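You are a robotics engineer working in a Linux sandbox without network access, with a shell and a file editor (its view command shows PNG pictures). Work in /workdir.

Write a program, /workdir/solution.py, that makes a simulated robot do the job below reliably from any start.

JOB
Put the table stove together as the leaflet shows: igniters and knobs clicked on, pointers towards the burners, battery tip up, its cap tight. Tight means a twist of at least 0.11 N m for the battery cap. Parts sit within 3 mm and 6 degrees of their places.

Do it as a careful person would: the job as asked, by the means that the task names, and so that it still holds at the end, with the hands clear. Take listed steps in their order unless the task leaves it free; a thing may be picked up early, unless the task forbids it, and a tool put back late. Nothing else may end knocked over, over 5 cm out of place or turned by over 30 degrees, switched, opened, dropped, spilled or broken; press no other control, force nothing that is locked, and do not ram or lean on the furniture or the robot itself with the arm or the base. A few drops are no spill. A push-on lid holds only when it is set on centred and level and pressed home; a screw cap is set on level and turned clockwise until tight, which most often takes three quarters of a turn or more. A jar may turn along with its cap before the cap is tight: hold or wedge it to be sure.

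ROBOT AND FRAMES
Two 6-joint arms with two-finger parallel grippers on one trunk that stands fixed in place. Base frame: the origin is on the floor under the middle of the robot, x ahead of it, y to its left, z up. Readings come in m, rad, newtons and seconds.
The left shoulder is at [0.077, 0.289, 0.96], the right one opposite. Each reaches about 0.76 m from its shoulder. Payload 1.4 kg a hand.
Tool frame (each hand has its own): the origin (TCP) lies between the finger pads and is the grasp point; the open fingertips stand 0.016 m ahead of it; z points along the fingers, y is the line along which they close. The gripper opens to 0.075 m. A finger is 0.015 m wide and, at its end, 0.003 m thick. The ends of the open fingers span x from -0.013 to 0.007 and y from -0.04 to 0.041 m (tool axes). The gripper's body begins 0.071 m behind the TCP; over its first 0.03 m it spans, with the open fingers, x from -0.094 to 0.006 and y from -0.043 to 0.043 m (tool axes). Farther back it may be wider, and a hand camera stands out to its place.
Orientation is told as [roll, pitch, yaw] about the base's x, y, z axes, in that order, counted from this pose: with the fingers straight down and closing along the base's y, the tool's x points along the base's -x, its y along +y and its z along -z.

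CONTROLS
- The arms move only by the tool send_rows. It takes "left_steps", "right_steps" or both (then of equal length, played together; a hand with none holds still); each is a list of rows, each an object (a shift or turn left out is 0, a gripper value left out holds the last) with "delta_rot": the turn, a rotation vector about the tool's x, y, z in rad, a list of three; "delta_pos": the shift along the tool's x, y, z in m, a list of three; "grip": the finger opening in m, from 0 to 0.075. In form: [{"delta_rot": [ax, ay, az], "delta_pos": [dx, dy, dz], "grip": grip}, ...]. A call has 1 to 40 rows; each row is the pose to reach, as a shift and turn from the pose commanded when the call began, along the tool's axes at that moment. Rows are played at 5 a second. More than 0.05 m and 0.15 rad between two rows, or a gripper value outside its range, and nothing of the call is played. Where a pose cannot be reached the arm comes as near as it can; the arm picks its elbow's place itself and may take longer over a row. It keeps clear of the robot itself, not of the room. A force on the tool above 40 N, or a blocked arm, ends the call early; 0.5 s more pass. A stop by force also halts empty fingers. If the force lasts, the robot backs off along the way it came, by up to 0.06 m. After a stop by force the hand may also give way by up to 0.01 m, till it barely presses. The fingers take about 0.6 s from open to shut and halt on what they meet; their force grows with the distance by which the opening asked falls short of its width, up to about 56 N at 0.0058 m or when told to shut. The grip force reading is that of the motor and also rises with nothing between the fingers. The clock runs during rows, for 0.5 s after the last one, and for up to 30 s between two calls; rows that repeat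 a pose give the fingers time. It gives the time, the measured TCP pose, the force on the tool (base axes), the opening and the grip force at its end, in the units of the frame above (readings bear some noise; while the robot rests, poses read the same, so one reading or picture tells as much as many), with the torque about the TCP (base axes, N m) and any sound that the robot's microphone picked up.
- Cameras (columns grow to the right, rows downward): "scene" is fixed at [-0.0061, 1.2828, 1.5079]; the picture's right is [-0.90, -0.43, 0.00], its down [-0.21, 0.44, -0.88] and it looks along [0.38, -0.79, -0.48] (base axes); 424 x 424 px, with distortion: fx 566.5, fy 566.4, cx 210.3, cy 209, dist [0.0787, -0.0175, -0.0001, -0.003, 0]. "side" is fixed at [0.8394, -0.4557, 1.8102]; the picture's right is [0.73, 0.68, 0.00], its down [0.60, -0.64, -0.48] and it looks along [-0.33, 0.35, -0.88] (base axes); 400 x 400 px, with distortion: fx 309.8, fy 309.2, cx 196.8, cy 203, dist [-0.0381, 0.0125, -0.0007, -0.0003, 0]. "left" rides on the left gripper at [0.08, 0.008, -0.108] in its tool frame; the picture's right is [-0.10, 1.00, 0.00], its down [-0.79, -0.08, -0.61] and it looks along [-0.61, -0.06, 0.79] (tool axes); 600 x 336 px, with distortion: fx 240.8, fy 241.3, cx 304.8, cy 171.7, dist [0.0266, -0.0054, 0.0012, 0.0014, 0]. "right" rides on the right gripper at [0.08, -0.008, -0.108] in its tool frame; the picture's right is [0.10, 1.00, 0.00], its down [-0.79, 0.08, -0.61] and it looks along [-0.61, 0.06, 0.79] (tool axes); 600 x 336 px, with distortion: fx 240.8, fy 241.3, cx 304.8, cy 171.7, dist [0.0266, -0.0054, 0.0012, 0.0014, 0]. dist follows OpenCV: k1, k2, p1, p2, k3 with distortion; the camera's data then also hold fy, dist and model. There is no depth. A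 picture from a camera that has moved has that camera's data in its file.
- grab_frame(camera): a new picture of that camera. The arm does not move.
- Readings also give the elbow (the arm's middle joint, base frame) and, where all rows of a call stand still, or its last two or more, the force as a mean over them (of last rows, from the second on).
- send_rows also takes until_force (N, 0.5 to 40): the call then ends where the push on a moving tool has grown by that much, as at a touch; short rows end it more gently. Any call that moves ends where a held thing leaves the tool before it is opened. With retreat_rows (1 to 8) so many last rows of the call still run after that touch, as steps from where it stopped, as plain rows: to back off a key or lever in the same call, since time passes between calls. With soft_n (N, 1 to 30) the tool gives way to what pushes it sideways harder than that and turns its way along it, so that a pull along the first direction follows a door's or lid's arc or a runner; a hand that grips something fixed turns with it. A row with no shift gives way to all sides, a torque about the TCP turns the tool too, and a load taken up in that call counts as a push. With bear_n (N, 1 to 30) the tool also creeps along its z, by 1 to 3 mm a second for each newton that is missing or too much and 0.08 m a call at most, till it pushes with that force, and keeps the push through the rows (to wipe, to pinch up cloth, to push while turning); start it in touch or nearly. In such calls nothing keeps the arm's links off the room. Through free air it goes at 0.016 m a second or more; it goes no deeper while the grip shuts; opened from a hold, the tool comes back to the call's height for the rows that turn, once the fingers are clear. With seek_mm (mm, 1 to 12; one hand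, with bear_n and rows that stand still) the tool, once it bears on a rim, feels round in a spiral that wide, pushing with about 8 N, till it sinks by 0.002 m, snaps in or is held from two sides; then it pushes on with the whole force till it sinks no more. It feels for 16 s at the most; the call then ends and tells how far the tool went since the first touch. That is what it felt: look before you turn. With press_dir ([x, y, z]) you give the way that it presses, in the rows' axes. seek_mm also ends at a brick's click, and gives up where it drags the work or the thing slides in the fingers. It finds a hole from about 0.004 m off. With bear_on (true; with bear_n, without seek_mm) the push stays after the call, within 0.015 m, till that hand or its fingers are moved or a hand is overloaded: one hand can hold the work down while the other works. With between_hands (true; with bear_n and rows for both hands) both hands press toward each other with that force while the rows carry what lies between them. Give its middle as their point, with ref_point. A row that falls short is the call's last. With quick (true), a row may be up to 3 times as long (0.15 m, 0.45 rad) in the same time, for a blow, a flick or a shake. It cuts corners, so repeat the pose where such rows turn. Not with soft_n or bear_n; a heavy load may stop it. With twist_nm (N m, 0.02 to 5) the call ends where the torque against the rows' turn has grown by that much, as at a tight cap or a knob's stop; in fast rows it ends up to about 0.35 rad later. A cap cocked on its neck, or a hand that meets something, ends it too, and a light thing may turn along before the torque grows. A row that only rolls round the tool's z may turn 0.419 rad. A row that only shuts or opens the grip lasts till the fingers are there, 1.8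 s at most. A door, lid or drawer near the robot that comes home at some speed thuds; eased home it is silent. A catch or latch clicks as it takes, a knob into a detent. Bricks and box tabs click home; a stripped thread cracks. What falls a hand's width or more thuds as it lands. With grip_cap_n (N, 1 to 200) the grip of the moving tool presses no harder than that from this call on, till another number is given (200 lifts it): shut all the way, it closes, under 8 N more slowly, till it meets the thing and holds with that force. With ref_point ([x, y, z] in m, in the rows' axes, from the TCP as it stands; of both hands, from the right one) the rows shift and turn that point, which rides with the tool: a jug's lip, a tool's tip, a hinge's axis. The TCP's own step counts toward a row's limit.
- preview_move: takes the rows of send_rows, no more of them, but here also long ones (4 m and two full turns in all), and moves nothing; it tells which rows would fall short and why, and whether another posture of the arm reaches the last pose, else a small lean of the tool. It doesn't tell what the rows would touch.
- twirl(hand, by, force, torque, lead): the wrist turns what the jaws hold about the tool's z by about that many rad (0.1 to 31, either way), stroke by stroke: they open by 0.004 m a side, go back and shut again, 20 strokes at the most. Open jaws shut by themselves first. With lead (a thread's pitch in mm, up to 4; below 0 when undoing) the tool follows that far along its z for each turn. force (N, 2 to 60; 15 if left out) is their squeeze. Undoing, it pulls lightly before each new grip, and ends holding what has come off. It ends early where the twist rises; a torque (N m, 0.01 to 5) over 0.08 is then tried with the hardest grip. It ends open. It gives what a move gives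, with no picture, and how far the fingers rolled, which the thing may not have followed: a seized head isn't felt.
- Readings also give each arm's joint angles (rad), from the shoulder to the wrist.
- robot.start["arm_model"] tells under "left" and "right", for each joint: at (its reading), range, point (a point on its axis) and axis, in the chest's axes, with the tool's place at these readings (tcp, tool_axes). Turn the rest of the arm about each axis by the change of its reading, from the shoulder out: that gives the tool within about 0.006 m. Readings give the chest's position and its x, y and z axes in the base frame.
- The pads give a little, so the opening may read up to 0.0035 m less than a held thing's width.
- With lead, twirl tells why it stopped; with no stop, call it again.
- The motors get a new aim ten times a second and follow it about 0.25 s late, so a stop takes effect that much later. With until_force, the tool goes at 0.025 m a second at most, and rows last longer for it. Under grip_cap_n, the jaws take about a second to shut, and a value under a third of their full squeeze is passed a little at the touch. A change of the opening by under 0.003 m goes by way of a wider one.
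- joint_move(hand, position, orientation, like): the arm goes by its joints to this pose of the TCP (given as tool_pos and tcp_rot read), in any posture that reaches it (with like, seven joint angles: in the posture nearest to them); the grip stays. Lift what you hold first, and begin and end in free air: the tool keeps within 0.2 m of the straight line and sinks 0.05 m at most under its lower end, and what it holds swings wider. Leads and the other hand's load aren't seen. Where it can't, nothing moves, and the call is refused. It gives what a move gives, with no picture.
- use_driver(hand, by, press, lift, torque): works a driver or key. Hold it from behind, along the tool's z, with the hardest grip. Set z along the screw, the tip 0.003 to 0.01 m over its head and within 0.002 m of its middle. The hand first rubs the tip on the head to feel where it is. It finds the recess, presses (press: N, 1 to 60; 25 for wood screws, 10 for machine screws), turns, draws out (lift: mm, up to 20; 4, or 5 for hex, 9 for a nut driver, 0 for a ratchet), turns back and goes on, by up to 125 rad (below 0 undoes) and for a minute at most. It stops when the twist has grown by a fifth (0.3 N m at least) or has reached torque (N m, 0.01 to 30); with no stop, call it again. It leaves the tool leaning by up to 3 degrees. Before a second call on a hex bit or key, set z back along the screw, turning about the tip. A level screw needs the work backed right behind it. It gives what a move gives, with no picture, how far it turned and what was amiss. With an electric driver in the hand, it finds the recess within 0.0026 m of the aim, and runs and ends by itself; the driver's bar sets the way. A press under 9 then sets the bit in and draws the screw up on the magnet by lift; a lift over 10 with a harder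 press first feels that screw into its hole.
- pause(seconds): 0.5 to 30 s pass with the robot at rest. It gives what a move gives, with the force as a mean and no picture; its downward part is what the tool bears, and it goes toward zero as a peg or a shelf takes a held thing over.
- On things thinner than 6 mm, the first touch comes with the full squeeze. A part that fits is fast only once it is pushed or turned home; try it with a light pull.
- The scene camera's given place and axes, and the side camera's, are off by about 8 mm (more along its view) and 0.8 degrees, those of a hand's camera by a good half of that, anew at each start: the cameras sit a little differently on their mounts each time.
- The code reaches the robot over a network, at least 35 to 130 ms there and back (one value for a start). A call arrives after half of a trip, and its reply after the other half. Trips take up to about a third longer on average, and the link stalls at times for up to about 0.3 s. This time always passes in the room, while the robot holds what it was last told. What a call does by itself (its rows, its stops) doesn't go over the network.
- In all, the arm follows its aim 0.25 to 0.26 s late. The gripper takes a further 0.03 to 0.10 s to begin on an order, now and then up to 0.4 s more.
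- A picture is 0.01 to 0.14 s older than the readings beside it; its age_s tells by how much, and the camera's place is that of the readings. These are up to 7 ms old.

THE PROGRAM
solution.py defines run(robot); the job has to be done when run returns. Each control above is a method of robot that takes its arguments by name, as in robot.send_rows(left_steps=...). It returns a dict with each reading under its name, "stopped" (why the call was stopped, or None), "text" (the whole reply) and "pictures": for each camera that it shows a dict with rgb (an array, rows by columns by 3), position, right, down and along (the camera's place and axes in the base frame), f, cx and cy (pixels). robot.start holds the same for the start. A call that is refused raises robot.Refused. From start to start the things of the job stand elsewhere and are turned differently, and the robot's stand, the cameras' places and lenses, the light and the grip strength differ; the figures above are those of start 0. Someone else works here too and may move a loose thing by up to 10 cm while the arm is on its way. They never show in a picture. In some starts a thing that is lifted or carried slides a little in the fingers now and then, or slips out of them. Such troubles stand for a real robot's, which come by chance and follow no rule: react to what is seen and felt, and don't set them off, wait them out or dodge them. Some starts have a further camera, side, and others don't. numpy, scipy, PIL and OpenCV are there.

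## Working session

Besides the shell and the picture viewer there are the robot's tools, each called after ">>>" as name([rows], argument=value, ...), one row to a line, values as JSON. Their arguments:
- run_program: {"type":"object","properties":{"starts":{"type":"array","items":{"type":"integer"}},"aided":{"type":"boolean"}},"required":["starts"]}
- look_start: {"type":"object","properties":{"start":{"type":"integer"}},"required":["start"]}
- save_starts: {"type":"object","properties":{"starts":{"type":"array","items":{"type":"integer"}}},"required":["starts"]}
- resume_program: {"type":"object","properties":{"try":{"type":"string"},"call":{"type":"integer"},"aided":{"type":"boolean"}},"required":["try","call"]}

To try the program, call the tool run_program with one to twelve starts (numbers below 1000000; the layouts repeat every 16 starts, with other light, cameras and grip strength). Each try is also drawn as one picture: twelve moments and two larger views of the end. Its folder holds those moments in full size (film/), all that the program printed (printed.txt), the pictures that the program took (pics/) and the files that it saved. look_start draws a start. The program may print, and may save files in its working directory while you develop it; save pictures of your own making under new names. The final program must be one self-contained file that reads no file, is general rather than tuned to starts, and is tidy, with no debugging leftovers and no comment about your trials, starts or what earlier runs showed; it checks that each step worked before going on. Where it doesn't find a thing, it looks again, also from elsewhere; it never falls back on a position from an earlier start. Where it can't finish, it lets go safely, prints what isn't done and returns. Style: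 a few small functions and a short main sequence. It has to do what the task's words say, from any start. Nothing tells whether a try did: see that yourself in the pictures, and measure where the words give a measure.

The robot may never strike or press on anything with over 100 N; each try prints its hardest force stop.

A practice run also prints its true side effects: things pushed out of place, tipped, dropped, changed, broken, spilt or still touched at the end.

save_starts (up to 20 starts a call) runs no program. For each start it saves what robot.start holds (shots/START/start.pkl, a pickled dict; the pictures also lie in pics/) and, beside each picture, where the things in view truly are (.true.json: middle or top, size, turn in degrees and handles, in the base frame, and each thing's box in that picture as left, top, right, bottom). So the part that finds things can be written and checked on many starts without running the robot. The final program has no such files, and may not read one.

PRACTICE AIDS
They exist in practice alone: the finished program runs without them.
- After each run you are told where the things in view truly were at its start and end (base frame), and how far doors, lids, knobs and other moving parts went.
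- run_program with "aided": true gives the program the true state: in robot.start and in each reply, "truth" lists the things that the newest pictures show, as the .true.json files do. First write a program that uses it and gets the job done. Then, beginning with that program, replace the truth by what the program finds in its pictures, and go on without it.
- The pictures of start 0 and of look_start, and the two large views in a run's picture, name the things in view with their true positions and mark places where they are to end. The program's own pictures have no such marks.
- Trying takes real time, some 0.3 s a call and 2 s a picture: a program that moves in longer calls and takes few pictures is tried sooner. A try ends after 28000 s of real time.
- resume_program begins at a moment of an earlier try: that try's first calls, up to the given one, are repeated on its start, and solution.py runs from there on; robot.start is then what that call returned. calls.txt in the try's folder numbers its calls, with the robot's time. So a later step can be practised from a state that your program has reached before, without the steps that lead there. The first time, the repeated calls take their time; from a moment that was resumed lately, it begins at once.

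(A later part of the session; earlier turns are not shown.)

View /tmp/end.png

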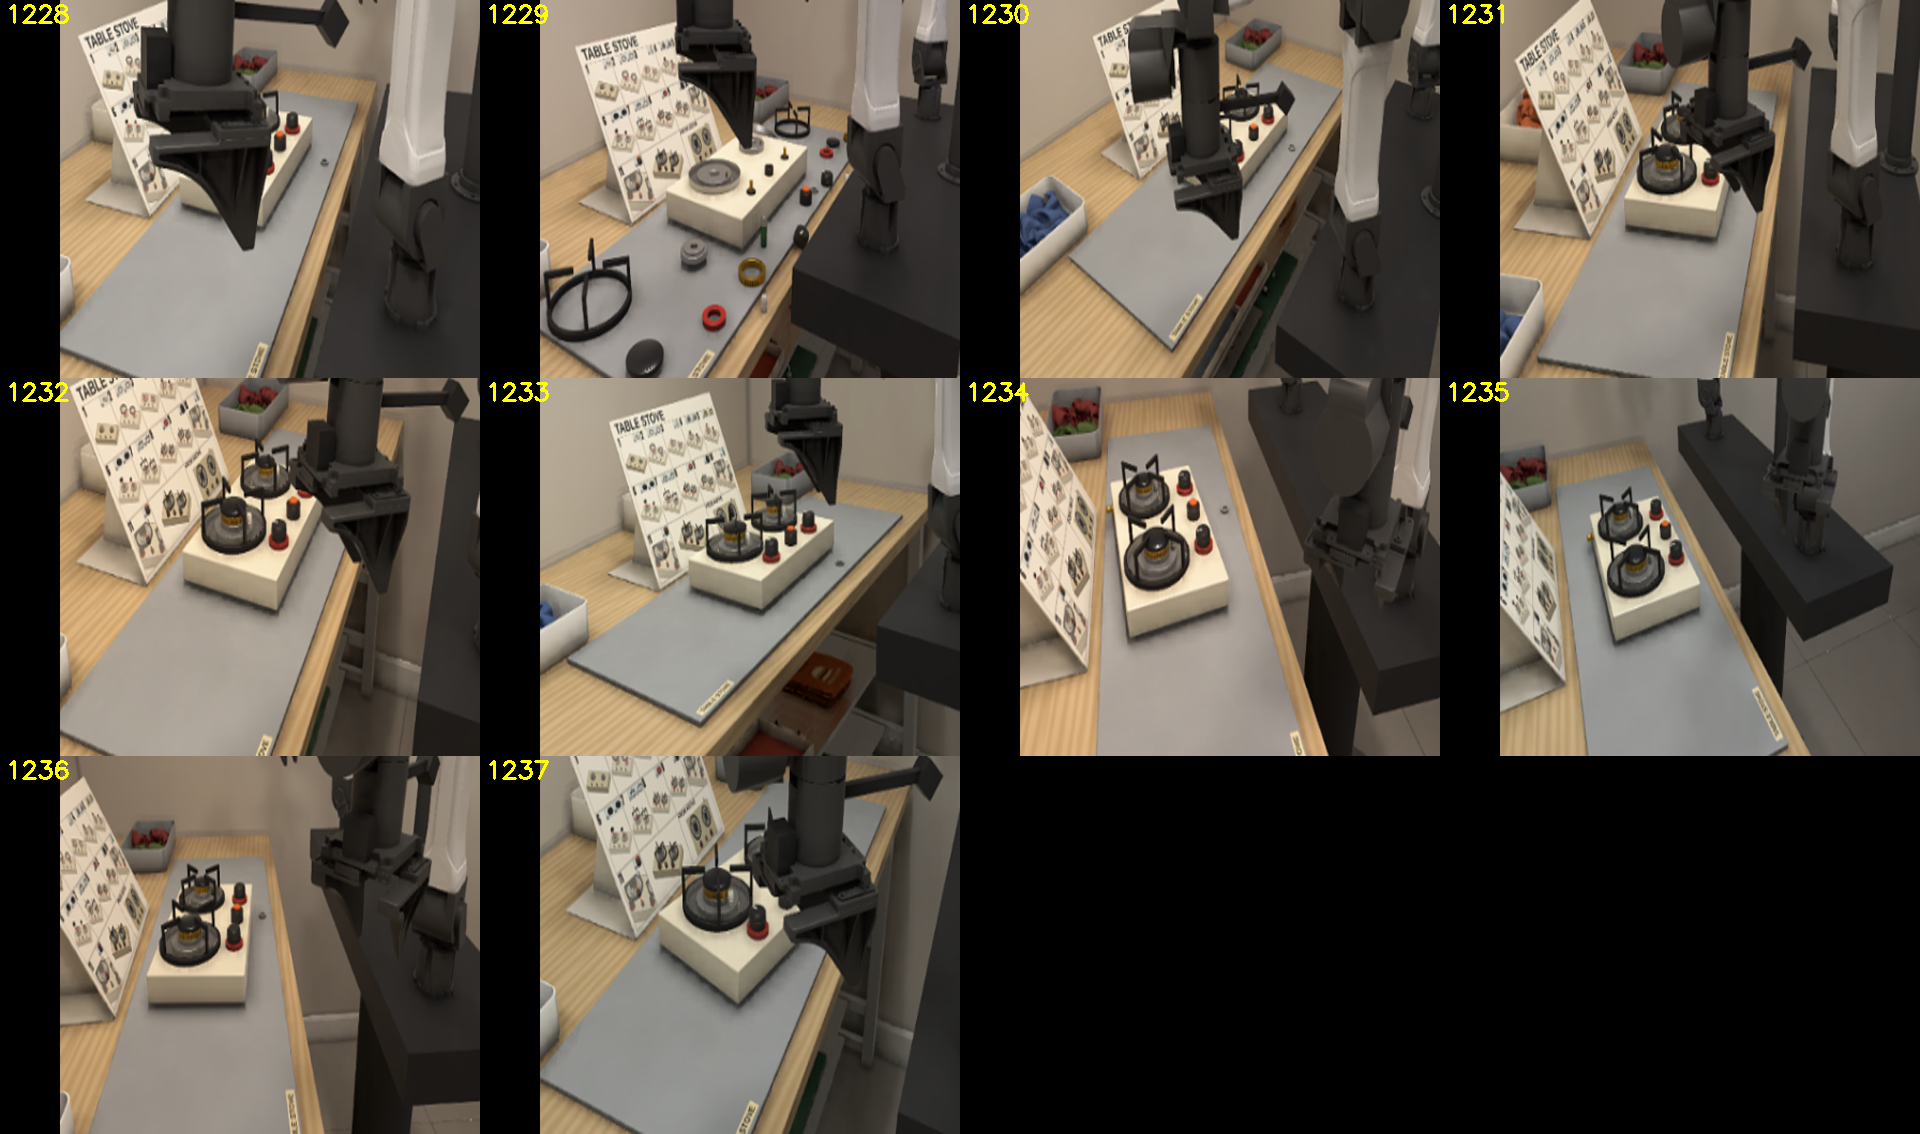

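View /workdir/runs/032_start1229/film.png

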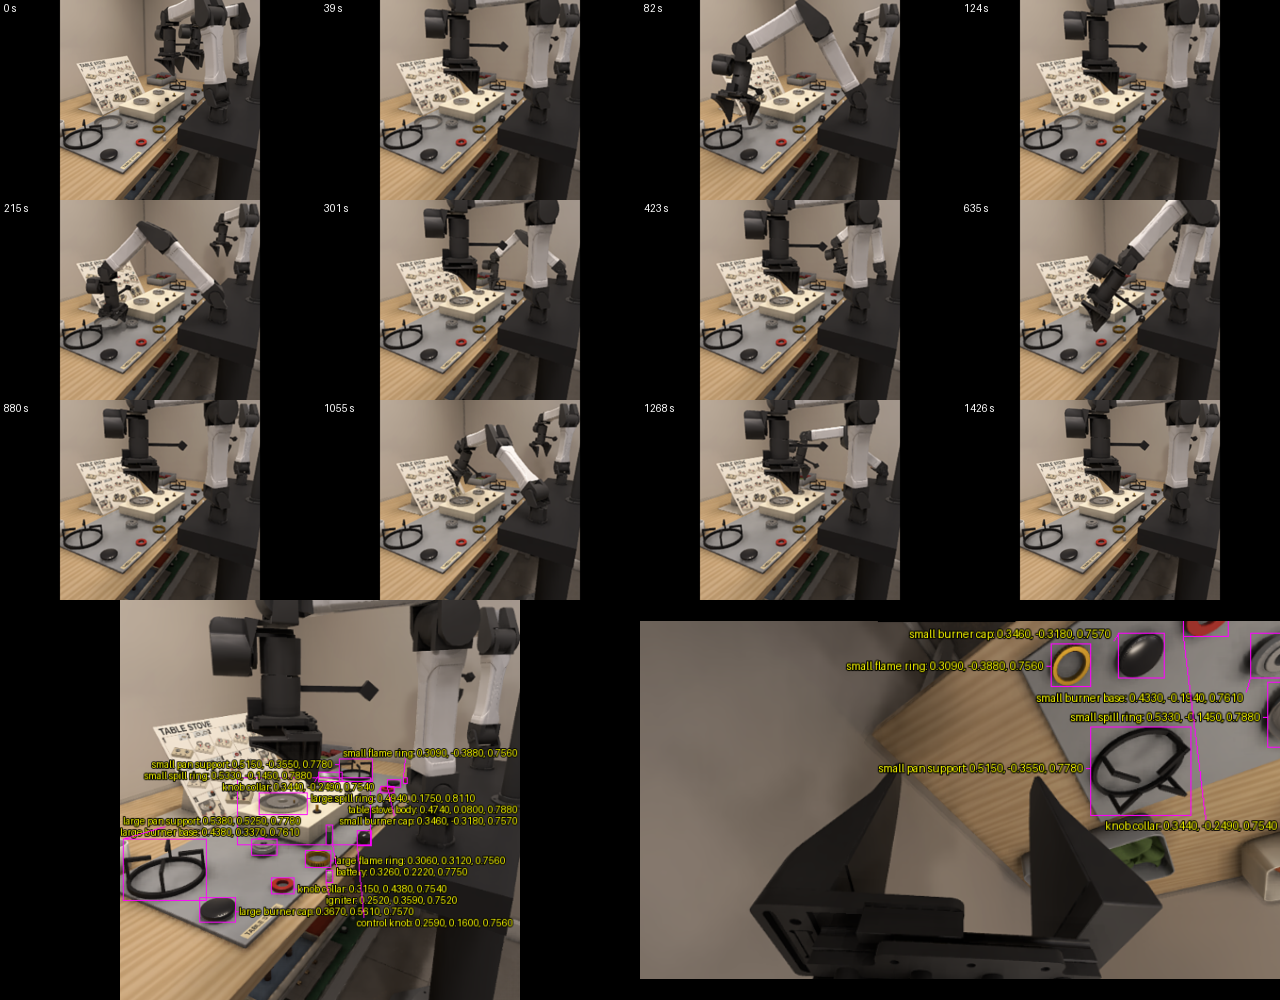

